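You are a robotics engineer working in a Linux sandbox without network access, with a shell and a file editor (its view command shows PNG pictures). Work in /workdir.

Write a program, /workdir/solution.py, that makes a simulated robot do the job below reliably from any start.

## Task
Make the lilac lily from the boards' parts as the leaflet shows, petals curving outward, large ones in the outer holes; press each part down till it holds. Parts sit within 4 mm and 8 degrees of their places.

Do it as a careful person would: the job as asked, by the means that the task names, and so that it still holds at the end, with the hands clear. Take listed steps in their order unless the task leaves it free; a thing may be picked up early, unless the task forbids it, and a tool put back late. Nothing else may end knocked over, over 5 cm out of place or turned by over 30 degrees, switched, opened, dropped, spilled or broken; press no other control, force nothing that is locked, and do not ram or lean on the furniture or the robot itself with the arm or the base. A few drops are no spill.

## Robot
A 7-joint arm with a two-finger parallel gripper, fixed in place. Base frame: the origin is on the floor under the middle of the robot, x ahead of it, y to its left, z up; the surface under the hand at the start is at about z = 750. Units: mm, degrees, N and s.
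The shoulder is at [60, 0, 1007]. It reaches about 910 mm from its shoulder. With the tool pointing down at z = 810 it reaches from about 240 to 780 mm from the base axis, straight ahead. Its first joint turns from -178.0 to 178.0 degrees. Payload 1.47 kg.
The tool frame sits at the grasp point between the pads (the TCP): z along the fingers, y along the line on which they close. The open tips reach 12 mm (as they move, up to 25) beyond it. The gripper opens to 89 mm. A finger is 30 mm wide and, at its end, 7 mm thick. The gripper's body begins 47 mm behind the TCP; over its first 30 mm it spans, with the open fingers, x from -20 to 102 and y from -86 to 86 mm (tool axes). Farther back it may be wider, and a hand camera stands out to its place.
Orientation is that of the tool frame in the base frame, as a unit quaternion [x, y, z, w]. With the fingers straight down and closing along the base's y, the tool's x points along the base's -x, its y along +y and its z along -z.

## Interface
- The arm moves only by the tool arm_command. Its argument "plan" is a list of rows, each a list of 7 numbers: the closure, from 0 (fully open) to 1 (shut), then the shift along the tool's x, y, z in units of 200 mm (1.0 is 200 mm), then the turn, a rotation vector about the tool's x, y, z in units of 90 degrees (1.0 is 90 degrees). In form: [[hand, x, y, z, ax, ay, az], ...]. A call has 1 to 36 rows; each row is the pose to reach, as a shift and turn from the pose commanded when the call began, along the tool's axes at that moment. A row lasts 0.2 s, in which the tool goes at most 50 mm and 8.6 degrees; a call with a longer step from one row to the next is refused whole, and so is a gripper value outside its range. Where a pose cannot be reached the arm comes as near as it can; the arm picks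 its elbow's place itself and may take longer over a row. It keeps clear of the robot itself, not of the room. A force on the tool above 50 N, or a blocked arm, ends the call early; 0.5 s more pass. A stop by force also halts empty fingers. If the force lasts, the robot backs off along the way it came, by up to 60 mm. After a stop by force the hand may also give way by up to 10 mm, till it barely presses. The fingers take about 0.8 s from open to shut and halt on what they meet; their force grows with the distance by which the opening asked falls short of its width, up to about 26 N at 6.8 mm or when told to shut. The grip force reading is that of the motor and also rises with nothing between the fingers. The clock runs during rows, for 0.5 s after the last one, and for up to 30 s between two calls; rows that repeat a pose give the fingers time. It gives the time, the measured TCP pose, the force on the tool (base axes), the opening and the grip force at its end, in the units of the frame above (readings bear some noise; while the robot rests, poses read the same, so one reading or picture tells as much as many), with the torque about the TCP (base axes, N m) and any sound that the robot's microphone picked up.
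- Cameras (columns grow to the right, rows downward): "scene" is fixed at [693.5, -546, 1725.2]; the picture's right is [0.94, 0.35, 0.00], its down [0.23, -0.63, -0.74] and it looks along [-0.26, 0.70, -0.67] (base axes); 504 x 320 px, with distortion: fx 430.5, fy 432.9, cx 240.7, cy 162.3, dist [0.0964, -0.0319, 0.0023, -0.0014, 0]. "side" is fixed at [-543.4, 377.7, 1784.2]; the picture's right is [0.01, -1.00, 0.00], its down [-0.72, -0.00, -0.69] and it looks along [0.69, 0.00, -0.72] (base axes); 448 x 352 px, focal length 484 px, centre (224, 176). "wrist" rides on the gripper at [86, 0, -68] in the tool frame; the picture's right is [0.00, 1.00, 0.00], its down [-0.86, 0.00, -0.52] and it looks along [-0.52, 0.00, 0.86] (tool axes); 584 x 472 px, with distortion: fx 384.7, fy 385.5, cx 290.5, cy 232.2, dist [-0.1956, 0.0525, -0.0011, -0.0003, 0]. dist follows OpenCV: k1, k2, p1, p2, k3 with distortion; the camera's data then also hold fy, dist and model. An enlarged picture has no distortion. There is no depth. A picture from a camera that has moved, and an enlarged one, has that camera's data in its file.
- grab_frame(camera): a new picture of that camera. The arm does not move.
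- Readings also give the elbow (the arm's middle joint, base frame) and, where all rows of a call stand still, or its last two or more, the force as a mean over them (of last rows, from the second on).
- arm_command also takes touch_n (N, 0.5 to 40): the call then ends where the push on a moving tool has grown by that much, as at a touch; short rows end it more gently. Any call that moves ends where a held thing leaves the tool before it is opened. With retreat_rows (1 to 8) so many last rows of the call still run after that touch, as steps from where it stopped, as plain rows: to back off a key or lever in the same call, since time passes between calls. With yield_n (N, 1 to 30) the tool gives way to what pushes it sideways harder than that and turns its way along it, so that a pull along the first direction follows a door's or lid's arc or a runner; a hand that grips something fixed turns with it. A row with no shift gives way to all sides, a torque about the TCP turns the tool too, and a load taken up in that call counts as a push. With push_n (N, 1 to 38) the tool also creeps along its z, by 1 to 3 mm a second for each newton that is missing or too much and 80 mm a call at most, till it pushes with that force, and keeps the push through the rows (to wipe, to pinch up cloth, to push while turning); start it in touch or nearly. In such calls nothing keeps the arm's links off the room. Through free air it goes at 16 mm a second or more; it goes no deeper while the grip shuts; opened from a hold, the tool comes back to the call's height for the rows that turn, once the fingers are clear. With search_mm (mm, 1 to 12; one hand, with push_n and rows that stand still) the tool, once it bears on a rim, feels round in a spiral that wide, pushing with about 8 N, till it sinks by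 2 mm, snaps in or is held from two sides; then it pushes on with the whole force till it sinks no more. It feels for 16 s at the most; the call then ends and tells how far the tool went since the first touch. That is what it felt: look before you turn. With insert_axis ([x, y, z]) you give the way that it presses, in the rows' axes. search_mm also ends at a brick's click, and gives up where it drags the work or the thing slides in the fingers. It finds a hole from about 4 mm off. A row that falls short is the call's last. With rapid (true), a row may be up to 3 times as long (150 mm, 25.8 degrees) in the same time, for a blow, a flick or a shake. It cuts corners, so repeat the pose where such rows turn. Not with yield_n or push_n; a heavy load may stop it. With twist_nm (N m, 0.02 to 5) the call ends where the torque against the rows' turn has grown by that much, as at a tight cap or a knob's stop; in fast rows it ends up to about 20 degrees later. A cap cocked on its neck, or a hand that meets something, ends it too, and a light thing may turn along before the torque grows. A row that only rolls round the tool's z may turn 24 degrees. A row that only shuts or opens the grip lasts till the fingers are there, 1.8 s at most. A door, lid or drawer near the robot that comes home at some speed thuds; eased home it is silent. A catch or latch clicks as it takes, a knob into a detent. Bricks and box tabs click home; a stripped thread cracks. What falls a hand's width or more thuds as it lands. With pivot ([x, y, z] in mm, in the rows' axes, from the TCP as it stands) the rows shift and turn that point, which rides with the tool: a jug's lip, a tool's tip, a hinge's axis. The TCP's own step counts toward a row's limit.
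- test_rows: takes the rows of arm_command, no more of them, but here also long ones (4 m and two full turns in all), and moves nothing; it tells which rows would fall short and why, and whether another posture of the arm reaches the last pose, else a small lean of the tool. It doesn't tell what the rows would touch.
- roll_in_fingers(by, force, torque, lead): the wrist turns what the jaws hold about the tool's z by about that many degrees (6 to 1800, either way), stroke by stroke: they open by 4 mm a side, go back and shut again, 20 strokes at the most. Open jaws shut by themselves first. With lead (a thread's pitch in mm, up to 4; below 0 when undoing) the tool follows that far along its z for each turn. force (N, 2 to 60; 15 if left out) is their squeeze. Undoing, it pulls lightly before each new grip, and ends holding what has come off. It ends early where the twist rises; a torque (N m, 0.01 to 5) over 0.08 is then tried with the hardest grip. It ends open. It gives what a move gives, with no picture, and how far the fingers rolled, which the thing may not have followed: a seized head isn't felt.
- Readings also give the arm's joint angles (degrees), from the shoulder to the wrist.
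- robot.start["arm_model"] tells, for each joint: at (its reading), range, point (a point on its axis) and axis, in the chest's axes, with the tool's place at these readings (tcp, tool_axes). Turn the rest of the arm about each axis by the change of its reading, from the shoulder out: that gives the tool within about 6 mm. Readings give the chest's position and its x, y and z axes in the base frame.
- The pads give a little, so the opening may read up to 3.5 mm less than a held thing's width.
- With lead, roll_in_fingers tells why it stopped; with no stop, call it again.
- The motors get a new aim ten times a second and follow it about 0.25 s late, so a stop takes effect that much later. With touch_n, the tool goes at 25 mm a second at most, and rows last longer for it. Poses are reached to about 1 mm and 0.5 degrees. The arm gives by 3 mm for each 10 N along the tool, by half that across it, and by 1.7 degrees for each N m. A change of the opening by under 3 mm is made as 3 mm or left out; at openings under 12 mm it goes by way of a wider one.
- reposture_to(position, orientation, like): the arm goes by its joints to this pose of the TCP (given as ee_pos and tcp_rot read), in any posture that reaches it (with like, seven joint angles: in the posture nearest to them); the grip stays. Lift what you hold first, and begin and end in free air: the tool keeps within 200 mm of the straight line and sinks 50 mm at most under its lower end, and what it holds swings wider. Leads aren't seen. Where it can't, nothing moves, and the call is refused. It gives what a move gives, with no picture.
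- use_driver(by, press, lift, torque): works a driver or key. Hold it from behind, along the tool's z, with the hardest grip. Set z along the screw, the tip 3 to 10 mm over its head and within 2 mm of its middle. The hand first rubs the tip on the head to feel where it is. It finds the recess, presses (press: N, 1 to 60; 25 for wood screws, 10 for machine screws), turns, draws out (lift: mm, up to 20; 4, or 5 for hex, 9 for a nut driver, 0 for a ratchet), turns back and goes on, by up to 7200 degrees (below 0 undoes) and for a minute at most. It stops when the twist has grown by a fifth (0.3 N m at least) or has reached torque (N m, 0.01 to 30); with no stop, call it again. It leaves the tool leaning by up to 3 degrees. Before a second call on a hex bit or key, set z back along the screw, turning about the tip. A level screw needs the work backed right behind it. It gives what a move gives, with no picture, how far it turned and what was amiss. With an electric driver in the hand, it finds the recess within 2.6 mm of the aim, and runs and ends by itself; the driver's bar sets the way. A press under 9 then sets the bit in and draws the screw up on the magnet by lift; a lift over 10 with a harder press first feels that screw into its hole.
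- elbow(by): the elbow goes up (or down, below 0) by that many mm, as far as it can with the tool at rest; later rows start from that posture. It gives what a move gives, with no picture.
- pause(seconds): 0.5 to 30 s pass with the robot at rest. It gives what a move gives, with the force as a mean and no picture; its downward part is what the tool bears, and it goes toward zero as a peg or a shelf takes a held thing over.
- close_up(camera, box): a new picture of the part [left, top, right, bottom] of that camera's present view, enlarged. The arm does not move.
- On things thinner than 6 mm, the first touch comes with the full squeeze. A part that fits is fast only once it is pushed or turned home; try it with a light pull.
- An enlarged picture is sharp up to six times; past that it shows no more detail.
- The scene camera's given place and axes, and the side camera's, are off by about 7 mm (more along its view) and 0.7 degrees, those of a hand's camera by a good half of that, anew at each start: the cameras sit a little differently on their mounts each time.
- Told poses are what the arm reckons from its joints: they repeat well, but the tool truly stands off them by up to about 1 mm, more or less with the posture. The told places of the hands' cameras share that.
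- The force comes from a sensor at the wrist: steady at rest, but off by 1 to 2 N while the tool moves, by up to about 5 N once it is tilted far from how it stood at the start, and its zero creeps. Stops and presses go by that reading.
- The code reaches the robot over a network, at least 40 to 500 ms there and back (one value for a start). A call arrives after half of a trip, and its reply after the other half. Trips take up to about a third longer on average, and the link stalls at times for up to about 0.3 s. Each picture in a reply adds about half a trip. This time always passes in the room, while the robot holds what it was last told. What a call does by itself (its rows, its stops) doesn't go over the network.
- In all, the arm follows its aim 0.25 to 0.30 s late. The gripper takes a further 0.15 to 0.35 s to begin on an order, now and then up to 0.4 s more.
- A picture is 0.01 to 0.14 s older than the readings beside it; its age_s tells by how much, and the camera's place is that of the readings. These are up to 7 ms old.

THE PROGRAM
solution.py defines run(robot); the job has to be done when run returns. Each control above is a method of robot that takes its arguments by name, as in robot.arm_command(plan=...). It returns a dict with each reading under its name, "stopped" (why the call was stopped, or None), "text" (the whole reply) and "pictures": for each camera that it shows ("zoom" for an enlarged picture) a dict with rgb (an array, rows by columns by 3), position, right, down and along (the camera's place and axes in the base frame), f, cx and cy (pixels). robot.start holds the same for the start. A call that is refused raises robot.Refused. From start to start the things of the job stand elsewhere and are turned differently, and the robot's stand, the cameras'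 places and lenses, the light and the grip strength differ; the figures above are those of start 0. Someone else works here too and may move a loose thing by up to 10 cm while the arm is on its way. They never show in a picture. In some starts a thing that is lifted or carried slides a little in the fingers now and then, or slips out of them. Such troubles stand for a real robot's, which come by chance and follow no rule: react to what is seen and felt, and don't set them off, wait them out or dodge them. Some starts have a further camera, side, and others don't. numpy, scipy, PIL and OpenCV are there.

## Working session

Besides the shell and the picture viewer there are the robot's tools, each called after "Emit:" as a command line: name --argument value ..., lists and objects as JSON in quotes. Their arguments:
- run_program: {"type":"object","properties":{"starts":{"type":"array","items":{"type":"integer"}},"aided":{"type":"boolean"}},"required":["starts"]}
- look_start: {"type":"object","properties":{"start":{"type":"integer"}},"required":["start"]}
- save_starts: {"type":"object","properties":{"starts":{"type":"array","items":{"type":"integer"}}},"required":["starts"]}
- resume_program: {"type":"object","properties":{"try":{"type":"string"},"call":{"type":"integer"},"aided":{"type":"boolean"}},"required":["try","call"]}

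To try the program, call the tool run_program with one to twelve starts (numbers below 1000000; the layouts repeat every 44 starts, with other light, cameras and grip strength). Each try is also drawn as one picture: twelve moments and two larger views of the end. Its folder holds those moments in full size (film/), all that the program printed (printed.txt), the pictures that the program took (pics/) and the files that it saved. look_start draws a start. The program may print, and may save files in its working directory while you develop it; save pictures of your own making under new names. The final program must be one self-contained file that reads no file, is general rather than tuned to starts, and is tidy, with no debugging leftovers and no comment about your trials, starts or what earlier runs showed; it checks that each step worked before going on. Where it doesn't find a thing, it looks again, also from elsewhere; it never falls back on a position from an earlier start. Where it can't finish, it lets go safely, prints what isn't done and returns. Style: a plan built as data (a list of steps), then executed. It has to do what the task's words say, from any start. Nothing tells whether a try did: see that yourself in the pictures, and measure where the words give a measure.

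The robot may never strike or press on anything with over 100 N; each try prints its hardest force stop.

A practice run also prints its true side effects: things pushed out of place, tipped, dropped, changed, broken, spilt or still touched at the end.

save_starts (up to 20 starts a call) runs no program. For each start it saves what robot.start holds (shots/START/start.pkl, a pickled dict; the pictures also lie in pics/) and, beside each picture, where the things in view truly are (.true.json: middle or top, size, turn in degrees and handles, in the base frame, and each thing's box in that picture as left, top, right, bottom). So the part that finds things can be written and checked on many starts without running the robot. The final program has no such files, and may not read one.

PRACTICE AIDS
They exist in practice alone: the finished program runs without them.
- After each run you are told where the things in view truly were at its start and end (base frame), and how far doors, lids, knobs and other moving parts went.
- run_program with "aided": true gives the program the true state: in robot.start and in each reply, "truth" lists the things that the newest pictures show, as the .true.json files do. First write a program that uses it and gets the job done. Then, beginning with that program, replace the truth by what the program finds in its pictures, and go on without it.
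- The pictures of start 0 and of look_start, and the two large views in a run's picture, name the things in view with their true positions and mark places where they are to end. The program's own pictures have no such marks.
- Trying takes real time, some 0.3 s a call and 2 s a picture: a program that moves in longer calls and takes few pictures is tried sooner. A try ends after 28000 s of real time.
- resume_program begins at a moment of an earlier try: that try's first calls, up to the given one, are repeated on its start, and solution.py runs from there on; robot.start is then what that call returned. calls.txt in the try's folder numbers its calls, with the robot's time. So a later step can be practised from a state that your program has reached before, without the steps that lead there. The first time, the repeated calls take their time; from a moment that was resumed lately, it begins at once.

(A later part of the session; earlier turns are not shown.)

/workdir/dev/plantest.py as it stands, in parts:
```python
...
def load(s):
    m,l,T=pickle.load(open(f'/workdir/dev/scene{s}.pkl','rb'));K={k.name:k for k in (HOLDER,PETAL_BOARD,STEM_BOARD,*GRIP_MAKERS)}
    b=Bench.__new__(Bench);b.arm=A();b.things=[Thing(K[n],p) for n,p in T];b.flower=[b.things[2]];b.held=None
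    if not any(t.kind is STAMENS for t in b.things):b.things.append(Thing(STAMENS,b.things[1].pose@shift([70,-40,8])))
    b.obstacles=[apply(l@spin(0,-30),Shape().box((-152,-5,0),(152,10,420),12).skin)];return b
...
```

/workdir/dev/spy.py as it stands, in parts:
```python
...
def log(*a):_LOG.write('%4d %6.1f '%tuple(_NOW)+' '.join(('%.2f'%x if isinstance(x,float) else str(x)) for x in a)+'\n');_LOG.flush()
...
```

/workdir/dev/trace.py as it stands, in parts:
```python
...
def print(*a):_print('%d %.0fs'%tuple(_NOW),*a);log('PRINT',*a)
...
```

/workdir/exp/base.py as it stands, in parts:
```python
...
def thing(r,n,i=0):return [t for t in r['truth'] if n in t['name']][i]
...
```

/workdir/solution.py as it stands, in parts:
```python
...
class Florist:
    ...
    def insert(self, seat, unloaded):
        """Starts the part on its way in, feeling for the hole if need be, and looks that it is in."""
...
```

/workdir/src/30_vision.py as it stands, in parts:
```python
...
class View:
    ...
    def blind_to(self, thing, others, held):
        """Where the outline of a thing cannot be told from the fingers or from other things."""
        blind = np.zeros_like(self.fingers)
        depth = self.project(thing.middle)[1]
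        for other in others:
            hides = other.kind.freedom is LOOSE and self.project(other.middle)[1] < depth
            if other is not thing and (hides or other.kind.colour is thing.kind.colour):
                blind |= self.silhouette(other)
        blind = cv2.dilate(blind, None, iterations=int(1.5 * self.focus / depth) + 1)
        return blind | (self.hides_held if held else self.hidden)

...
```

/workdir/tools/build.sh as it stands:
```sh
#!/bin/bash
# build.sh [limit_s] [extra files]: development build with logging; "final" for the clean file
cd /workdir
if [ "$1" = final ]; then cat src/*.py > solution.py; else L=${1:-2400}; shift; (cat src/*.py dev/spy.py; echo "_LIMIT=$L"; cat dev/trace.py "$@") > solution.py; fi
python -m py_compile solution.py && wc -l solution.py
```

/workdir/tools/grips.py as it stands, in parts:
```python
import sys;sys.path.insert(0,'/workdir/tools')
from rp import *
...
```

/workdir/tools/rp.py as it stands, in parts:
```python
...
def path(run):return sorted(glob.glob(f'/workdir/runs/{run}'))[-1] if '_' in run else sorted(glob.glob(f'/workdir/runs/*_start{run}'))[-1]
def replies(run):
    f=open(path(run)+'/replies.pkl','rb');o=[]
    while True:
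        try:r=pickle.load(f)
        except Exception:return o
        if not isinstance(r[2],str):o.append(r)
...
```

```bash
cd /workdir && sed -i 's/np.zeros_like(self.fingers)/np.zeros_like(self.hidden)/' src/30_vision.py && cat > dev/replay.py <<'E'
# replay.py RUN : runs the dev build against recorded replies, in runs/rep_<start>
import sys,os,runpy;sys.path.insert(0,'/workdir/tools')
from rp import *
R=replies(sys.argv[1])
class Done(BaseException):pass
class Robot:
    class Refused(Exception):pass
    start=R[0][2];n=0
    def __getattr__(s,name):
        def call(**kw):
            s.n+=1
            if s.n>=len(R) or R[s.n][0]!=name:raise Done()
            return R[s.n][2]
        return call
d='/workdir/runs/rep_'+sys.argv[1].split('start')[-1];os.makedirs(d,exist_ok=True);os.chdir(d)
try:runpy.run_path('/workdir/solution.py')['run'](Robot())
except Done:pass
E
tools/build.sh 420; export OMP_NUM_THREADS=1; (time python dev/replay.py 023_start0) 2>&1 | tail -12 & python dev/replay.py 023_start23 2>&1 | tail; wait; for s in 0 23; do grep -v '\. swing' runs/rep_$s/log.txt | cut -c1-250; done; python tools/ov.py 3 1 rep_0:13-16,23-24 rep_23:13-16,23-24
```

```text
1902 solution.py

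real	0m20.709s
user	0m20.671s
sys	0m1.295s
  26   24.6     fit find_again 0.08 [-0.1 -0.   0.   0.   0.   0.4] sc 1.00 stem board@[563.9 200.  750. ] err[-8.1 -1.   0. ] tilt 0/0 yaw -52/-52
  26   24.6     fit find_again 0.11 [-2.   2.9 -0.   0.  -0.   0.1] sc 1.00 stem board@[561.9 202.9 750. ] err[-10.1   1.9   0. ] tilt 0/0 yaw -51/-52
  26   24.6     fit find_again 0.26 [ 3.2 -1.5  0.   0.   0.   0.2] sc 1.00 stem board@[575.2 198.5 750. ] err[ 3.2 -2.5  0. ] tilt 0/0 yaw -51/-52
  26   24.6     fit find_again 0.12 [ 0.3 -0.2  0.  -0.  -0.  -0.2] sc 1.00 petal board@[184.3 511.8 750. ] err[-2.7 -9.2  0. ] tilt 0/0 yaw -40/-42
  26   24.6     fit find_again 0.11 [ 2.6 -1.   0.  -0.  -0.  -1.4] sc 1.00 petal board@[187.  510.7 750. ] err[  0.  -10.3   0. ] tilt 0/0 yaw -42/-42
  26   24.6     fit find_again 0.14 [-2.7  0.8 -0.  -0.  -0.   2.4] sc 1.00 petal board@[181.1 520.9 750. ] err[-5.9 -0.1 -0. ] tilt 0/0 yaw -38/-42
  26   24.6     fit find_parts 0.60 [-2.  -0.1  0.3  0.1 -1.7 -0.8] sc 1.00 stem@[546.7 290.2 758.3] err[-0.5 -0.   0.3] tilt 2/2 yaw -52/-52
  26   24.6     fit find_parts 0.34 [-0.5  0.5  3.9  0.9 -0.  -1.8] sc 1.00 stamen bunch@[583.7 123.6 761.8] err[-0.4  0.7  2.8] tilt 1/0 yaw -53/-52
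  26   24.6 < take_stock [array([-0. , -3.6, -3.4,  0.5, -0.1,  0.3]), array([-4.9,  4.5, -5.7, -0.1,  0.3, -0.1]), array([-3.6,  4.9,  4.4,  0.4,  0.1,  0.3])]
      petal board@[186.6 521.5 750.5] err[-0.4  0.5  0.5] tilt 0/0 yaw -42/-42
      stem board@[572.1 201.4 749.8] err[ 0.1  0.4 -0.2] tilt 0/0 yaw -52/-52
      holder@[391.5 353.3 750.2] err[-0.5  0.3  0.2] tilt 0/0 yaw 1/10
      stem@[546.8 290.1 758.1] err[-0.4  0.   0.1] tilt 2/2 yaw -53/-52
      calyx@[444.9 171.3 750.5] err[0.7 0.2 0.5] tilt 1/0 yaw 51/51
      leaf pair@[661.4 179.1 759. ] err[0.3 0.1 1.2] tilt 0/0 yaw -79/-79
      stamen bunch@[584.5 121.9 761.9] err[-0.2 -0.1  2.9] tilt 1/0 yaw -53/-52
      large petal@[105.  587.4 768.1] err[0.7 0.1 1.4] tilt 60/60 yaw -64/-64
      large petal@[255.3 535.  761.4] err[0.2 0.2 1.9] tilt 65/65 yaw -118/-118
      small petal@[156.4 612.6 761.8] err[-0.4  0.5  2.6] tilt 78/78 yaw -109/-110
      small petal@[129.9 432.8 752.9] err[-0.2  0.1  1.2] tilt 78/78 yaw -141/-142
      small petal@[147.8 434.8 753.6] err[-0.1 -0.1  0.6] tilt 79/79 yaw 51/50
      large petal@[125.1 538.4 761.5] err[-0.   0.4  1.2] tilt 70/70 yaw 65/66 cpu 21.5
  26   24.6 < choose_pick stem@[546.8 290.1 758.1] err[-0.4  0.   0.1] tilt 2/2 yaw -53/-52 cost 8/0 up [  1.8   2.5 100. ] hold [ -0.   -0.  134.6] z [   0.    0. -100.] w 6.0 open 20 tilt 2 
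  26   26.4     fit find_again 0.58 [-0.3  1.8  0.2 -0.  -0.  -1.8] sc 1.00 petal board@[363.8 117.5 750.2] err[-1.2 -0.5  0.2] tilt 0/0 yaw -86/-86
  26   26.4     fit find_again 0.61 [ 0.   0.9  0.1 -0.  -0.  -0.1] sc 1.00 petal board@[363.8 118.4 750.4] err[-1.2  0.4  0.4] tilt 0/0 yaw -86/-86
  26   26.4     fit find_again 0.66 [-0.3 -1.6  0.1 -0.  -0.  -0.1] sc 1.00 petal board@[363.7 118.4 750.1] err[-1.3  0.4  0.1] tilt 0/0 yaw -86/-86
  26   26.4     fit find_again 0.79 [ 1.7  0.2  0.3 -0.  -0.   0.7] sc 1.00 stem board@[ 397.8 -367.8  750.3] err[-1.2  1.2  0.3] tilt 0/0 yaw -83/-83
  26   26.4     fit find_parts 0.73 [-1.1  0.7 -0.6 -1.  -1.3 -0.9] sc 1.00 stem@[ 423.5 -279.7  757.5] err[-0.1  0.6 -0.6] tilt 2/2 yaw -84/-83
  26   26.4     fit find_parts 0.64 [ 0.1 -0.1  2.  -0.   0.  -1.2] sc 1.00 stamen bunch@[ 366.4 -441.8  760. ] err[-0.7  1.2  1. ] tilt 0/0 yaw -85/-83
  26   26.4 < take_stock [array([-0.1,  0.6,  2.7,  0.2, -0.1,  0.3]), array([-2.7, -2.4,  5.7, -0.1, -0. , -0.4]), array([ 0.8,  2.4,  0.7,  0.1, -0.1, -0.3])]
      petal board@[363.7 118.6 750.4] err[-1.3  0.6  0.4] tilt 0/0 yaw -86/-86
      stem board@[ 398.1 -367.5  749.9] err[-1.   1.5 -0.1] tilt 0/0 yaw -83/-83
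      holder@[ 428.1 -142.6  750. ] err[-1.   0.4  0. ] tilt 0/0 yaw -0/35
      small petal@[349.3  81.4 762.6] err[-1.1  0.2  0.6] tilt 55/54 yaw -99/-99
      large petal@[252.2 228.5 753.1] err[-1.7  0.4  0.6] tilt 71/71 yaw 167/167
      large petal@[412.2 146.3 761. ] err[-0.6  1.   0.1] tilt 80/80 yaw -2/-1
      large petal@[426.3 -16.5 753.1] err[-0.1  0.2  0.9] tilt 63/63 yaw 28/29
      small petal@[227.8  52.3 753.1] err[-1.6  0.1  0.1] tilt 79/79 yaw -96/-94
      small petal@[237.8 327.7 752.9] err[-1.2  0.8  1.3] tilt 78/78 yaw -151/-151
      stem@[ 423.4 -279.6  757.8] err[-0.3  0.7 -0.2] tilt 2/2 yaw -84/-83
      calyx@[ 289.7 -333.6  750. ] err[-1.1  0.7  0. ] tilt 1/0 yaw 39/-81
      leaf pair@[ 464.7 -490.5  757. ] err[-0.3  0.9 -0.1] tilt 76/77 yaw -9/-9
      stamen bunch@[ 366.3 -441.7  760.3] err[-0.9  1.1  1.3] tilt 0/0 yaw -83/-83 cpu 9.4
  26   26.4 < choose_pick stem@[ 423.4 -279.6  757.8] err[-0.3  0.7 -0.2] tilt 2/2 yaw -84/-83 cost 8/0 up [  2.1   2.2 100. ] hold [ -0.   -0.  134.6] z [   0.    0. -100.] w 6.0 open 20 tilt 2 
```

View /workdir/view/m.png

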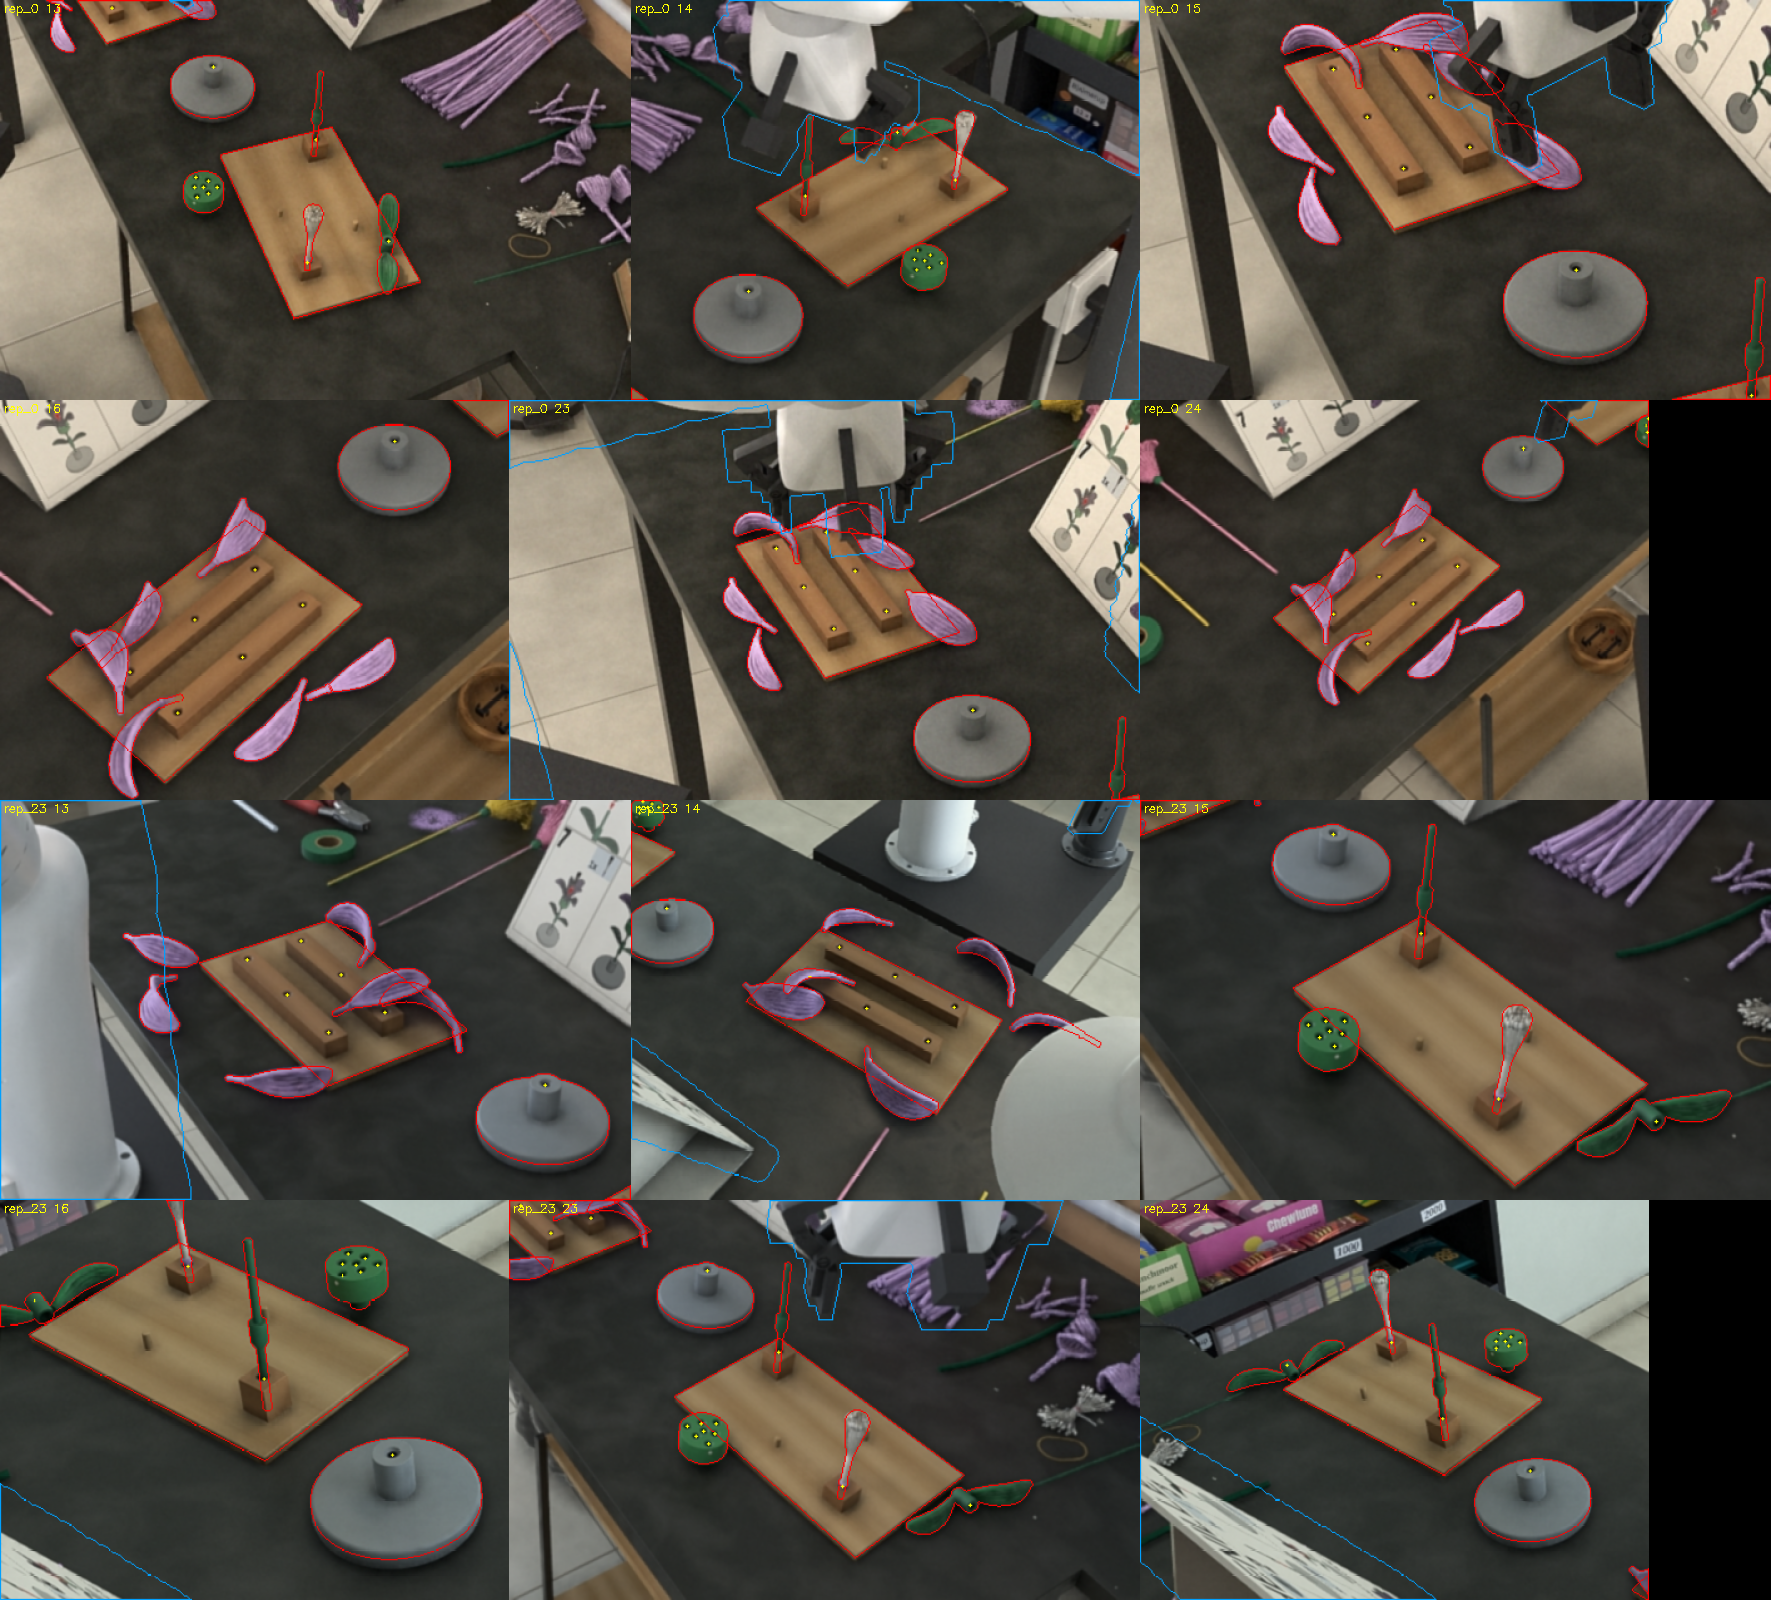

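```bash
cd /workdir && tools/build.sh 600; python - <<'E'
import glob,json,collections
c=collections.Counter()
for f in glob.glob('shots/*/pics/*.true.json'):
    j=json.load(open(f))
    for t in (j if isinstance(j,list) else j.get('things',[])):c[t['name']]+=1
print(c)
E
```

```text
1902 solution.py
Counter({'large lily petal': 306, 'small lily petal': 306, 'iron stem holder': 102, 'green leaf pair': 102, 'taped lily stem': 102, 'green lily calyx': 102, 'white lily stamen bunch': 102, 'petal board': 63, 'stem board': 60, 'lily leaflet': 39, 'green floral tape roll': 18, 'lilac pipe cleaner': 18, 'spare glue stick': 12, 'pliers': 9, 'tan rubber band': 6, 'white stamen bunch': 3, 'glue gun plug': 3, 'pink pipe cleaner flower': 3})
```

Emit:
run_program --starts '[0,23,17,13]' --aided true

```text
start 0: the program ran to its end; ended at 101 s after 84 calls; force stops 0; side effects: none; picture: runs/024_start0/film.png
truly, at the start (base frame, mm): iron stem holder middle [392.0, 353.0, 775.0], turned 10.0 degrees; green leaf pair middle [661.0, 179.0, 770.0], turned -79.0 degrees; large lily petal middle [148.0, 611.0, 763.0], turned -64.0 degrees; large lily petal middle [79.0, 557.0, 759.0], turned 66.0 degrees; large lily petal middle [300.0, 513.0, 758.0], turned -118.0 degrees; small lily petal middle [158.0, 395.0, 753.0], turned -142.0 degrees; small lily petal middle [200.0, 594.0, 761.0], turned -110.0 degrees; small lily petal middle [109.0, 461.0, 755.0], turned 50.0 degrees; taped lily stem middle [545.0, 290.0, 828.0], turned -52.0 degrees; green lily calyx middle [444.0, 171.0, 769.0], turned 51.0 degrees; white lily stamen bunch middle [584.0, 122.0, 811.0], turned -52.0 degrees; petal board middle [187.0, 521.0, 763.0], turned -42.0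 degrees; stem board middle [572.0, 201.0, 768.0], turned -52.0 degrees; lily leaflet middle [526.0, 679.0, 926.0], turned -44.0 degrees
truly, at the end (base frame, mm): iron stem holder middle [392.0, 353.0, 775.0], turned 10.0 degrees; green leaf pair middle [576.0, 274.0, 770.0], turned -85.0 degrees; large lily petal middle [148.0, 611.0, 763.0], turned -64.0 degrees; large lily petal middle [79.0, 557.0, 759.0], turned 66.0 degrees; large lily petal middle [300.0, 513.0, 758.0], turned -118.0 degrees; small lily petal middle [158.0, 395.0, 753.0], turned -142.0 degrees; small lily petal middle [200.0, 594.0, 761.0], turned -110.0 degrees; small lily petal middle [109.0, 461.0, 755.0], turned 50.0 degrees; taped lily stem middle [392.0, 353.0, 840.0], turned -47.0 degrees; green lily calyx middle [444.0, 171.0, 769.0], turned 51.0 degrees; white lily stamen bunch middle [584.0, 121.0, 811.0], turned -51.0 degrees; lily leaflet middle [526.0, 679.0, 926.0], turned -44.0 degrees; stem board middle [572.0, 201.0, 768.0], turned -52.0 degrees; petal board middle [187.0, 521.0, 763.0], turned -42.0 degrees; lilac pipe cleaner middle [725.0, 565.0, 778.0]; lilac pipe cleaner middle [723.0, 567.0, 768.0]
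truly, parts that move: glue gun trigger turns from 0 (shut) to 22 (open) degrees: -0 at the start, -0 to -0 on the way, -0 at the end
84 100s leaf pair: it is not in the fingers
84 100s no leaf pair could be gripped
84 100s Not done: leaf pair, calyx, large petal, large petal, large petal, small petal, small petal, small petal, stamen bunch

start 23: the program ran to its end; ended at 604 s after 491 calls; force stops 0; side effects: none; picture: runs/024_start23/film.png
truly, at the start (base frame, mm): iron stem holder middle [429.0, -143.0, 775.0], turned 35.0 degrees; green leaf pair middle [463.0, -503.0, 760.0], turned -9.0 degrees; large lily petal middle [233.0, 183.0, 757.0], turned 167.0 degrees; large lily petal middle [424.0, 194.0, 763.0], turned -1.0 degrees; large lily petal middle [414.0, 31.0, 760.0], turned 29.0 degrees; small lily petal middle [260.0, 285.0, 753.0], turned -151.0 degrees; small lily petal middle [391.0, 64.0, 778.0], turned -99.0 degrees; small lily petal middle [267.0, 25.0, 759.0], turned -94.0 degrees; taped lily stem middle [422.0, -279.0, 828.0], turned -83.0 degrees; green lily calyx middle [291.0, -334.0, 769.0], turned -81.0 degrees; white lily stamen bunch middle [367.0, -443.0, 811.0], turned -83.0 degrees; petal board middle [365.0, 118.0, 763.0], turned -86.0 degrees; lily leaflet middle [705.0, -2.0, 926.0], turned -88.0 degrees; stem board middle [399.0, -369.0, 768.0], turned -83.0 degrees
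truly, at the end (base frame, mm): iron stem holder middle [432.0, -148.0, 775.0], turned 29.0 degrees; green leaf pair middle [431.0, -147.0, 857.0], turned -21.0 degrees; large lily petal middle [375.0, 119.0, 764.0], turned -40.0 degrees; large lily petal middle [415.0, -193.0, 955.0], turned 161.0 degrees; large lily petal middle [403.0, 35.0, 760.0], turned 32.0 degrees; small lily petal middle [260.0, 285.0, 753.0], turned -151.0 degrees; small lily petal middle [374.0, 66.0, 777.0], turned -92.0 degrees; small lily petal middle [262.0, 26.0, 759.0], turned -102.0 degrees; taped lily stem middle [432.0, -148.0, 840.0], turned -89.0 degrees; green lily calyx middle [432.0, -148.0, 915.0], turned -83.0 degrees; white lily stamen bunch middle [366.0, -443.0, 811.0], turned -83.0 degrees; petal board middle [348.0, 121.0, 763.0], turned -83.0 degrees; green floral tape roll middle [510.0, 395.0, 756.0], turned -90.0 degrees; lily leaflet middle [705.0, -2.0, 926.0], turned -88.0 degrees; pink pipe cleaner flower middle [608.0, 230.0, 769.0], turned -84.0 degrees; yellow pipe cleaner flower middle [604.0, 331.0, 769.0], turned -86.0 degrees
144 173s large petal: it is not in the fingers
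197 236s large petal: it is not in the fingers
262 317s large petal: it did not snap in
267 320s large petal: it sits askew in the fingers
374 453s large petal: it sits askew in the fingers
466 579s large petal: it sits askew in the fingers
484 604s time limit

start 17: the program ran to its end; ended at 601 s after 486 calls; force stops 0; side effects: lily small is still touched; picture: runs/024_start17/film.png
truly, at the start (base frame, mm): iron stem holder middle [451.0, -34.0, 775.0], turned -10.0 degrees; green leaf pair middle [472.0, -472.0, 770.0], turned -175.0 degrees; large lily petal middle [433.0, 265.0, 796.0], turned -90.0 degrees; large lily petal middle [446.0, 192.0, 765.0], turned -171.0 degrees; large lily petal middle [327.0, 344.0, 757.0], turned 125.0 degrees; small lily petal middle [458.0, 336.0, 753.0], turned -73.0 degrees; small lily petal middle [465.0, 94.0, 757.0], turned 66.0 degrees; small lily petal middle [320.0, 87.0, 753.0], turned -119.0 degrees; taped lily stem middle [457.0, -266.0, 828.0], turned -92.0 degrees; green lily calyx middle [380.0, -237.0, 777.0], turned -90.0 degrees; white lily stamen bunch middle [378.0, -419.0, 811.0], turned -92.0 degrees; petal board middle [385.0, 190.0, 763.0], turned -90.0 degrees; green floral tape roll middle [560.0, 445.0, 756.0], turned -90.0 degrees; spare glue stick middle [525.0, 570.0, 753.0], turned -86.0 degrees; pliers middle [598.0, 548.0, 758.0], turned -80.0 degrees
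truly, at the end (base frame, mm): iron stem holder middle [446.0, -32.0, 775.0], turned -15.0 degrees; green leaf pair middle [447.0, -32.0, 857.0], turned -180.0 degrees; large lily petal middle [488.0, -57.0, 955.0], turned -122.0 degrees; large lily petal middle [447.0, 17.0, 955.0], turned -1.0 degrees; large lily petal middle [403.0, -56.0, 956.0], turned 121.0 degrees; small lily petal middle [471.0, -19.0, 962.0], turned -62.0 degrees; small lily petal middle [460.0, 97.0, 757.0], turned 67.0 degrees; small lily petal middle [316.0, 87.0, 753.0], turned -119.0 degrees; taped lily stem middle [446.0, -32.0, 840.0], turned -86.0 degrees; green lily calyx middle [446.0, -31.0, 915.0], turned -121.0 degrees; white lily stamen bunch middle [377.0, -419.0, 811.0], turned -92.0 degrees; lily leaflet middle [752.0, 45.0, 926.0], turned -89.0 degrees; petal board middle [377.0, 193.0, 763.0], turned -89.0 degrees; stem board middle [420.0, -351.0, 768.0], turned -92.0 degrees; lilac pipe cleaner middle [812.0, -164.0, 778.0]
truly, parts that move: glue gun trigger turns from 0 (shut) to 22 (open) degrees: -0 at the start, -0 to -0 on the way, -0 at the end
176 221s large petal: the fingers met something
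332 412s large petal: it did not snap in
355 438s large petal: it did not snap in
360 440s large petal: it sits askew in the fingers
484 601s time limit

start 13: the program ran to its end; ended at 601 s after 519 calls; force stops 0; side effects: none; picture: runs/024_start13/film.png
truly, at the start (base frame, mm): iron stem holder middle [533.0, 323.0, 775.0], turned -33.0 degrees; green leaf pair middle [696.0, 111.0, 770.0], turned 78.0 degrees; large lily petal middle [211.0, 475.0, 774.0], turned 123.0 degrees; large lily petal middle [281.0, 467.0, 796.0], turned -46.0 degrees; large lily petal middle [340.0, 433.0, 765.0], turned -116.0 degrees; small lily petal middle [134.0, 447.0, 763.0], turned -103.0 degrees; small lily petal middle [382.0, 351.0, 753.0], turned -39.0 degrees; small lily petal middle [268.0, 328.0, 757.0], turned -127.0 degrees; taped lily stem middle [612.0, 134.0, 828.0], turned -40.0 degrees; green lily calyx middle [512.0, 118.0, 773.0], turned -132.0 degrees; white lily stamen bunch middle [683.0, -24.0, 811.0], turned -40.0 degrees; stem board middle [656.0, 52.0, 768.0], turned -40.0 degrees
truly, at the end (base frame, mm): iron stem holder middle [533.0, 323.0, 775.0], turned -33.0 degrees; green leaf pair middle [533.0, 322.0, 857.0], turned 90.0 degrees; large lily petal middle [288.0, 497.0, 787.0], turned 176.0 degrees; large lily petal middle [582.0, 325.0, 955.0], turned -87.0 degrees; large lily petal middle [314.0, 398.0, 773.0], turned 130.0 degrees; small lily petal middle [137.0, 448.0, 753.0], turned -138.0 degrees; small lily petal middle [382.0, 351.0, 753.0], turned -40.0 degrees; small lily petal middle [304.0, 324.0, 757.0], turned -126.0 degrees; taped lily stem middle [533.0, 323.0, 840.0], turned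 -36.0 degrees; green lily calyx middle [533.0, 323.0, 915.0], turned -88.0 degrees; white lily stamen bunch middle [683.0, -24.0, 811.0], turned -40.0 degrees; petal board middle [279.0, 429.0, 763.0], turned -45.0 degrees; green floral tape roll middle [222.0, 711.0, 756.0], turned -45.0 degrees; lily leaflet middle [613.0, 546.0, 926.0], turned -47.0 degrees; pink pipe cleaner flower middle [408.0, 663.0, 769.0], turned -39.0 degrees; spare glue stick middle [109.0, 774.0, 753.0], turned -41.0 degrees
truly, parts that move: glue gun switch turns from -12 (shut) to 12 (open) degrees: 12 at the start, 12 to 12 on the way, 12 at the end
82 94s leaf pair: it is not in the fingers
225 258s large petal: it sits askew in the fingers
304 349s large petal: it is not in the fingers
517 601s time limit
```

```bash
cd /workdir && cat > tools/lg.py <<'E'
# lg.py RUN from to [v]: compact log
import sys,re,glob
a,b=int(sys.argv[2]),int(sys.argv[3]);v=len(sys.argv)>4;n=0
for l in open(sorted(glob.glob(f'/workdir/runs/{sys.argv[1]}'))[-1]+'/log.txt'):
    m=re.match(r' *(\d+) +[\d.]+ (.*)',l)
    if not m:continue
    n=int(m[1]);t=re.sub(r' +',' ',m[2]).replace('[ ','[').replace(' ]',']').strip()
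    if not a<=n<=b:continue
    t=re.sub(r'stopped in row \d+: the force on the tool changed.*','TOUCH',t);t=re.sub(r'stopped in row \d+: the held thing.*','LEFT',t)
    if t.startswith('. swing') and re.search(r'off \d$',t) and not v:continue
    if t.startswith('. rows'):
        F=[abs(float(x)) for x in re.search(r'F \[(.*?)\]',t)[1].split()]
        if not(v or max(F)>2.5 or 'push_n' in t or re.search('[a-zA-Z]{4}',t.split(' w ')[1])):continue
        t=t.replace("'",'').replace('. rows ','r').replace(' {}','')
    elif not v:
        if re.match(r'fit (line_up|find_parts|find_again) 0.[5-9]|fit inspect 0.\d\d \[|< lower True|< look_again|fit pick_up 0.[7-9]',t):continue
        if t.startswith('< check_hold') and max(abs(float(x)) for x in re.search(r'\[(.*?)\]',t)[1].split())<5:continue
        t=re.sub(r'@\[.*?\]','',t) if 'choose' not in t else re.sub(r' err\[.*?yaw \S+','',t)
    t=re.sub(r'(\d)\.0?([ \]])',r'\1\2',t).replace('sc 1.00 ','').replace(' petal','').replace('fit fit_','').replace('-0 ','0 ')
    t=re.sub(r'(\d\d)\.\d',r'\1',t) if 'choose' in t or 'line_up' in t else t
    print(n,t[:170])
E
python tools/lg.py 024_start17 30 486
```

```text
38 in_hand 0.89 sc 0.99 stem err[-0.2 -0.3 -0.3] tilt 2/2 yaw -92/-92
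39 > line_up holder [0 0 20] final=True up [0 0 100] yaw -90
43 in_hand 0.91 sc 0.98 stem err[0.5 -0.2 -0.5] tilt 0/1 yaw -86/-86
48 in_hand 0.84 sc 0.98 stem err[0.2 0.3 -0.8] tilt 0/0 yaw -86/-86
48 < insert [0.4 0.1 20.4]
49 r7 {touch_n: 4} [450.5 -35.1 905.6] F [-0.3 0.8 0.7] w 6.10 27.00 TOUCH
50 r6 {push_n: 21.8} [452.9 -35.8 904.2] F [-7.4 0 21.5] w 6.10 26.60 snap
51 r1 [450.4 -34.8 904] F [1.3 0.8 -4] w 6.10 26.90
57 fit inspect 0.76 stem err[0 -0.5 -0.8] tilt 0/0 yaw -86/-81
57 < inspect True [0 0 -0.4 0.2 -0.2 0.6] up [0.4 0.3 100]
57 < carry_out ======== stem True
57 < choose_pick leaf pair@[472 -472 757] cost 14/0 up [0.1 0.5 100] hold [0 0 29] z [0 0 -100] w 14 open 29 tilt 0
69 in_hand 0.77 sc 0.85 leaf pair err[0.2 -0.4 0.1] tilt 0/0 yaw -175/-175
70 > line_up stem [0 0 75] final=True up [0 0 100] yaw -90
74 in_hand 0.75 sc 0.85 leaf pair err[0.3 -0.2 0.6] tilt 1/0 yaw -176/-176
79 in_hand 0.77 sc 0.85 leaf pair err[-0.1 -0.3 0.4] tilt 1/1 yaw -176/-176
79 < insert [-0.2 -0.1 55]
86 fit inspect 0.93 leaf pair err[0.2 -0.3 0.3] tilt 1/0 yaw -176/-176
86 < inspect True [0.8 0.3 0.9 0.9 0.3 -0.3] up [-0.5 1.5 100]
86 < carry_out ======== leaf pair True
86 < choose_pick calyx@[380 -238 758] cost 9/0 up [-1.1 -2.9 100] hold [0 0 41] z [0 0 -100] w 45 open 60 tilt 2
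99 in_hand 0.67 calyx err[0.1 -0.3 0.2] tilt 2/1 yaw 31/-89
100 > line_up stem [0 0 126] final=True up [0 0 100] yaw 90
104 in_hand 0.78 sc 0.99 calyx err[0.2 -0.4 -0.3] tilt 1/1 yaw 4/-117
109 in_hand 0.75 calyx err[0 -0.4 -0.6] tilt 0/0 yaw 4/-117
109 < insert [0.3 -0.3 4.2]
110 r2 {touch_n: 4} [451 -34.1 938.3] F [-0.5 0.3 0.7] w 45.90 27.90 TOUCH
111 r6 {push_n: 26.2} [452.2 -34.3 936.9] F [-8.4 1.3 27.1] w 45.90 27.80 snap
112 r1 [450.3 -34 937] F [2.6 0.1 -5.5] w 45.90 28.20
118 fit inspect 0.91 calyx err[0 -0.1 -0.2] tilt 0/0 yaw 3/-117
118 < inspect True [0.4 0.5 0.5 0 0.1 -0.9] up [-0.1 -0.1 100]
118 < carry_out ======== calyx True
118 > look_again (array([377.5, 189.9, 770]), 330)
126 < choose_pick large@[399 265 759] cost 14/0 up [-1.5 -6.3 99] hold [0 25 79] z [0 25 -96] w 37 open 51 tilt 11 cpu 2.8
138 in_hand 0.83 sc 0.48 large err[-0.2 0 0.4] tilt 3/3 yaw -90/-91
139 > line_up calyx [14 -8.3 20] final=True up [0 0 100] yaw -120
143 in_hand 0.84 sc 0.48 large err[0.3 0.1 1] tilt 1/1 yaw -117/-118
148 in_hand 0.77 sc 0.48 large err[0 -0.2 1.1] tilt 0/1 yaw -117/-118
148 < insert [0 -0.2 9]
149 r3 {touch_n: 4} [488.9 -52.8 999.7] F [0.1 -0.1 1.1] w 17.30 27.30 TOUCH
149 < lower False h 2.5
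150 r6 {push_n: 16.3} [491.4 -53.7 997.5] F [-1.1 -1.1 16.4] w 17.30 28.00 snap
157 fit inspect 0.75 large err[-0.5 -1.2 1.2] tilt 1/0 yaw -118/-118
157 < inspect True [0.3 -0.1 1.3 -0.4 -0.3 -1.5] up [0.5 -0.8 100]
157 < carry_out ======== large True cpu 3.6
157 < choose_pick large@[449 240 759] cost 47/12 up [-91 -22 33] hold [-22 20 63] z [94 21 -26] w 7.9 open 16 tilt 2
165 r9 {touch_n: 5} [430.2 182.5 801] F [-0.2 0 0.2] w 16.30 0.30 TOUCH
167 > look_again (array([430.2, 182.5, 770]), 300)
168 . swing [41.8 -3.1 -6.9 121.8 -1.3 61.6 -54.5] dq 23 dt 1.3 off 11
171 . swing [29.9 -1.4 -11.4 120 0.6 62.1 48.2] dq 103 dt 3.1 off 16
176 PRINT large: the fingers met something
176 < choose_pick large@[445 240 759] cost 49/12 up [-91 -23 33] hold [-22 27 68] z [94 17 -28] w 8 open 16 tilt 1
183 r9 {touch_n: 5} [430.1 172.5 798.5] F [-0.6 -0.1 0.8] w 16.70 0.50 TOUCH
186 > line_up board [0 15 40] final=False up [-86 -40 29] yaw 0
188 r4 {touch_n: 4} [424.4 198.2 814.1] F [-0.6 -0.2 0.4] w 6.80 9.50 TOUCH
188 < lower False h 3.4
194 fit inspect 0.96 large err[1.1 -0.5 0.4] tilt 67/66 yaw -91/-91
194 < inspect False [-14.5 -12.1 5.5 -3.5 24.2 32.9] up [-65.3 -64.7 39.4]
194 < choose_pick large@[351 202 775] cost 48/7 up [-65 -64 39] hold [-19 21 63] z [94 21 -26] w 8.8 open 44 tilt 16
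202 r1 [422 194 803.6] F [0.9 -0.9 2.9] w 8.50 14.20
204 > line_up board [0 15 40] final=False up [-86 -40 29] yaw 0
212 fit inspect 0.92 large err[0.9 -0.6 0.1] tilt 56/55 yaw -87/-87
212 < inspect False [-17.6 -4.8 -5.5 4.6 17.4 26.5] up [-52.4 -63.9 56.3]
212 < choose_pick large@[347 206 763] cost 78/26 up [-52 -63 56] hold [0 28 88] z [0 70 -70] w 37 open 45 tilt 32
213 . swing [36.2 1 -27.6 139.1 44 50.1 152.5] dq 126 dt 4.2 off 26
224 in_hand 0.80 sc 0.48 large err[0.3 -1.7 1] tilt 56/56 yaw -87/-88
226 > line_up calyx [0 16 20] final=True up [0 0 100] yaw 0
230 in_hand 0.95 sc 0.48 large err[1.6 0.7 -0.3] tilt 1/1 yaw 3/3
235 in_hand 0.85 sc 0.48 large err[1.4 0.4 -0.9] tilt 0/1 yaw 3/3
235 < insert [0.1 0.9 8.9]
236 r3 {touch_n: 4} [448 10.2 1008.4] F [-0.2 1.4 3.5] w 17.70 28.00
237 r6 {push_n: 16.1} [448.3 10.7 1006.7] F [-1.8 4.3 15.7] w 17.70 27.80 snap
238 r1 [447.8 10.2 1007.1] F [0.8 0.9 -5.8] w 17.70 27.90
244 fit inspect 0.88 large err[0.5 1 -0] tilt 1/0 yaw 3/3
244 < inspect True [0.6 1.6 -0.1 0.6 -0.7 0.8] up [1.3 1 100]
244 < carry_out ======== large True cpu 4.8
244 < choose_pick large@[372 364 752] cost 55/2 up [-90 -27 32] hold [-16 22 61] z [98 10 -12] w 9.9 open 31 tilt 0
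256 > line_up board [0 -45 44] final=False up [-96 -17 19] yaw 0
264 fit inspect 0.31 large err[1.5 -0.5 19.4] tilt 70/41 yaw -65/-90
264 > look_again (array([335.7, 188.8, 774.8]), 300)
272 fit find_again 0.26 [-3.1 2 -0.2 0 0 1.2] board err[2.5 -1.1 0.6] tilt 0/0 yaw -90/-89
272 < inspect False [-25.4 -9.2 25.3 8.5 49 51.5] up [-93.4 -9.7 34.3]
272 < choose_pick large@[288 220 752] cost 56/7 up [-54 -38 74] hold [-19 28 67] z [94 17 -28] w 8 open 47 tilt 4
283 > line_up board [0 -45 41] final=False up [-86 -33 36] yaw 0
291 fit inspect 0.16 large err[-1.2 -13.3 6.5] tilt 44/41 yaw -81/-94
291 > look_again (array([330 , 192.1, 774.1]), 300)
301 < inspect False [1.8 -6.9 3.9 -2.2 -1.4 9.7] up [-9.9 -69.3 71.4]
301 < choose_pick large@[276 212 752] cost 40/20 up [11 -65 74] hold [0 35 92] z [0 0 -100] w 37 open 51 tilt 42
313 in_hand 0.65 sc 0.53 large err[0.3 -0.2 0.9] tilt 43/42 yaw -97/-96
316 > line_up calyx [-14 -8.3 20] final=True up [0 0 100] yaw 120
320 in_hand 0.77 sc 0.53 large err[1.8 -2.4 -0.5] tilt 3/3 yaw 124/122
320 < check_hold [0.4 -1.8 -0.5 -5.2 1.2 1.9]
325 in_hand 0.67 sc 0.52 large err[1.9 -2.4 0.1] tilt 1/5 yaw 124/121
325 < check_hold [0.6 -2 -0.7 -5.6 0.9 1.2]
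325 < insert [0.2 -0.1 8.1]
327 r6 {push_n: 15.8} [408.1 -66.6 1004.6] F [-8 -4 15.6] w 18.40 23.10
328 r1 [407 -65.4 1006.4] F [-2.5 -3.2 0] w 18.40 22.90
329 r6 {push_n: 23.8} [407.7 -68.7 1001.6] F [-9.1 -7.7 20.8] w 18.00 21.40
330 r1 [407.1 -65.5 1003.1] F [-2 -4.1 -0.3] w 18.00 21.70
331 r8 {touch_n: 5} [406.8 -65.5 1010.1] F [-2.2 -3.2 -0.6] w 18.00 21.70
332 PRINT large: it did not snap in
333 > line_up calyx [-14 -8.3 20] final=True up [0 0 100] yaw 120
337 in_hand 0.69 sc 0.52 large err[1.7 -4.5 -2.8] tilt 5/14 yaw 123/120
341 in_hand 0.70 sc 0.52 large err[1.8 -4.4 -2] tilt 1/9 yaw 120/118
343 r9 {touch_n: 3} [404.7 -59.6 1021.8] F [-0.9 -0.4 0.6] w 18.00 22.20 TOUCH
343 < lower False h 12.9
344 r6 {push_n: 6.0, search_mm: 4} [403 -61.5 1005] F [-0.9 -0.7 1.2] w 18.00 21.80 stopped in row 6: it sank and bears again, or is held from t
348 in_hand 0.60 sc 0.52 large err[2.6 -3.4 0.2] tilt 3/8 yaw 121/119
348 < check_hold [-1.2 -0.1 -1.5 0.5 6.7 2.9]
348 < insert [1.1 0.5 0]
350 r6 {push_n: 16.0} [403.3 -63.2 1001] F [-6.6 -4.3 13.8] w 18.00 21.30
351 r1 [402.2 -62.5 1001.8] F [-1.8 -3.2 1.5] w 18.00 21.00
352 r6 {push_n: 24.0} [403.2 -64 991.5] F [-5.4 -6 10.5] w 17.30 19.90
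353 r1 [402.5 -63.2 992] F [-3.2 -4.2 1.9] w 17.30 20.00
355 PRINT large: it did not snap in
356 > line_up calyx [-14 -8.3 20] final=True up [0 0 100] yaw 120
360 in_hand 0.17 sc 0.52 large err[-7.7 -30.7 7.2] tilt 25/69 yaw 123/100
360 PRINT large: it sits askew in the fingers
361 ! refused reposture_to it found no way there; nothing moved [38.3 12.4 0.4 145.4 59.2 -17.9 -28] from [-6.6 -19.5 0.2 109 -4.5 95.1 -40.7]
362 . swing [6.2 -3.6 9.8 127 28.4 39 -35.1] dq 57 dt 2.1 off 10
362 ! refused reposture_to it found no way there; nothing moved [38.3 12.4 0.4 145.4 59.2 -17.9 -28] from [6.2 -3.6 9.8 127 28.4 39 -35.1]
364 > line_up board [0 160 1] final=False up [10 -65 74] yaw -178
365 < check_hold [-1.2 -0.1 -1.5 0.5 6.7 2.9]
372 fit inspect 0.08 large err[9 -22.2 4.6] tilt 48/72 yaw 98/113
372 > look_again (array([537.3, 196.7, 774.8]), 300)
380 < inspect False [6.8 -5.9 3.2 -5.6 -6.5 0.1] up [18.5 -72.4 66.5] cpu 3.9
380 < choose_pick large@[572 252 751] cost 47/2 up [91 -22 32] hold [16 28 66] z [-98 10 -16] w 10 open 27 tilt 1
390 . swing [19.8 1.3 6 138.1 7.2 43.8 -141.1] dq 146 dt 3.9 off 14
390 > line_up board [0 15 43] final=False up [96 -21 15] yaw 0
398 fit inspect 0.40 large err[4.6 -1.6 3.1] tilt 74/67 yaw -92/-93
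398 > look_again (array([403.8, 193.9, 773.3]), 300)
406 < inspect False [11.2 -12.9 10.9 -9.1 -25.7 -47.2] up [80.5 -52.7 27.5]
406 < choose_pick large@[345 180 776] cost 91/20 up [66 -63 38] hold [0 17 81] z [0 86 -50] w 37 open 45 tilt 42
418 in_hand 0.93 sc 0.48 large err[0 0.2 0.5] tilt 68/68 yaw -92/-93
421 > line_up calyx [-14 -8.3 20] final=True up [0 0 100] yaw 120
425 in_hand 0.87 sc 0.48 large err[0.1 -1.1 0.2] tilt 0/1 yaw 120/119
430 in_hand 0.81 sc 0.48 large err[0.4 -0.5 0.4] tilt 0/1 yaw 119/118
430 < insert [0.4 0.2 8.5]
431 r3 {touch_n: 4} [419 -47.1 1001.3] F [-2.2 -0.1 0.9] w 17.70 25.50 TOUCH
431 < lower False h 2.3
432 r6 {push_n: 15.5} [418.7 -47.7 999.8] F [-5 -0.8 16.6] w 17.70 26.40 snap
433 r1 [418.9 -47.3 1006.3] F [-3 -0.1 0.3] w 17.70 26.20 pop
439 fit inspect 0.84 large err[0.1 0.2 0.4] tilt 2/2 yaw 120/121
439 < inspect True [0.1 -0.2 2.5 -2.4 -0.5 2.4] up [0.8 -4.2 99.9]
439 < carry_out ======== large True cpu 15.1
439 < choose_pick small@[413 322 752] cost 70/2 up [-83 -50 21] hold [-16 5.8 61] z [98 14 -6.6] w 8.8 open 32 tilt 2
451 > line_up board [0 -45 40] final=False up [-96 -24 9.3] yaw 0
459 fit inspect 0.91 small err[0.2 -0.6 -0.1] tilt 66/65 yaw -93/-93
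459 < inspect False [-7.1 2.9 -1.5 3.1 -0.7 -13] up [21.3 -88.7 40.9]
459 < choose_pick small@[275 198 762] cost 53/20 up [21 -88 40] hold [0 0.4 93] z [0 50 -86] w 27 open 41 tilt 37
471 in_hand 0.80 sc 0.48 small err[0.6 -0.6 0.3] tilt 66/65 yaw -94/-94
474 > line_up calyx [9.1 5.2 20] final=True up [0 0 100] yaw -60
478 in_hand 0.85 sc 0.48 small err[-0.4 -0.9 1.1] tilt 0/1 yaw -63/-63
483 in_hand 0.80 sc 0.48 small err[-0.9 -1.5 0.5] tilt 0/1 yaw -62/-62
483 < insert [-0.6 -0.9 8.6]
484 r3 {touch_n: 4} [456.1 -26.8 1013.1] F [-0.1 -0.4 3.7] w 11.90 27.70
484 < lower False h 2.3
484 PRINT time limit
```

```bash
cd /workdir && python tools/ov.py 3 0.8 024_start17:305-306,311-313,323-325,346-348 024_start17:192-194 024_start17:262-264
```

```text
(no output)
```

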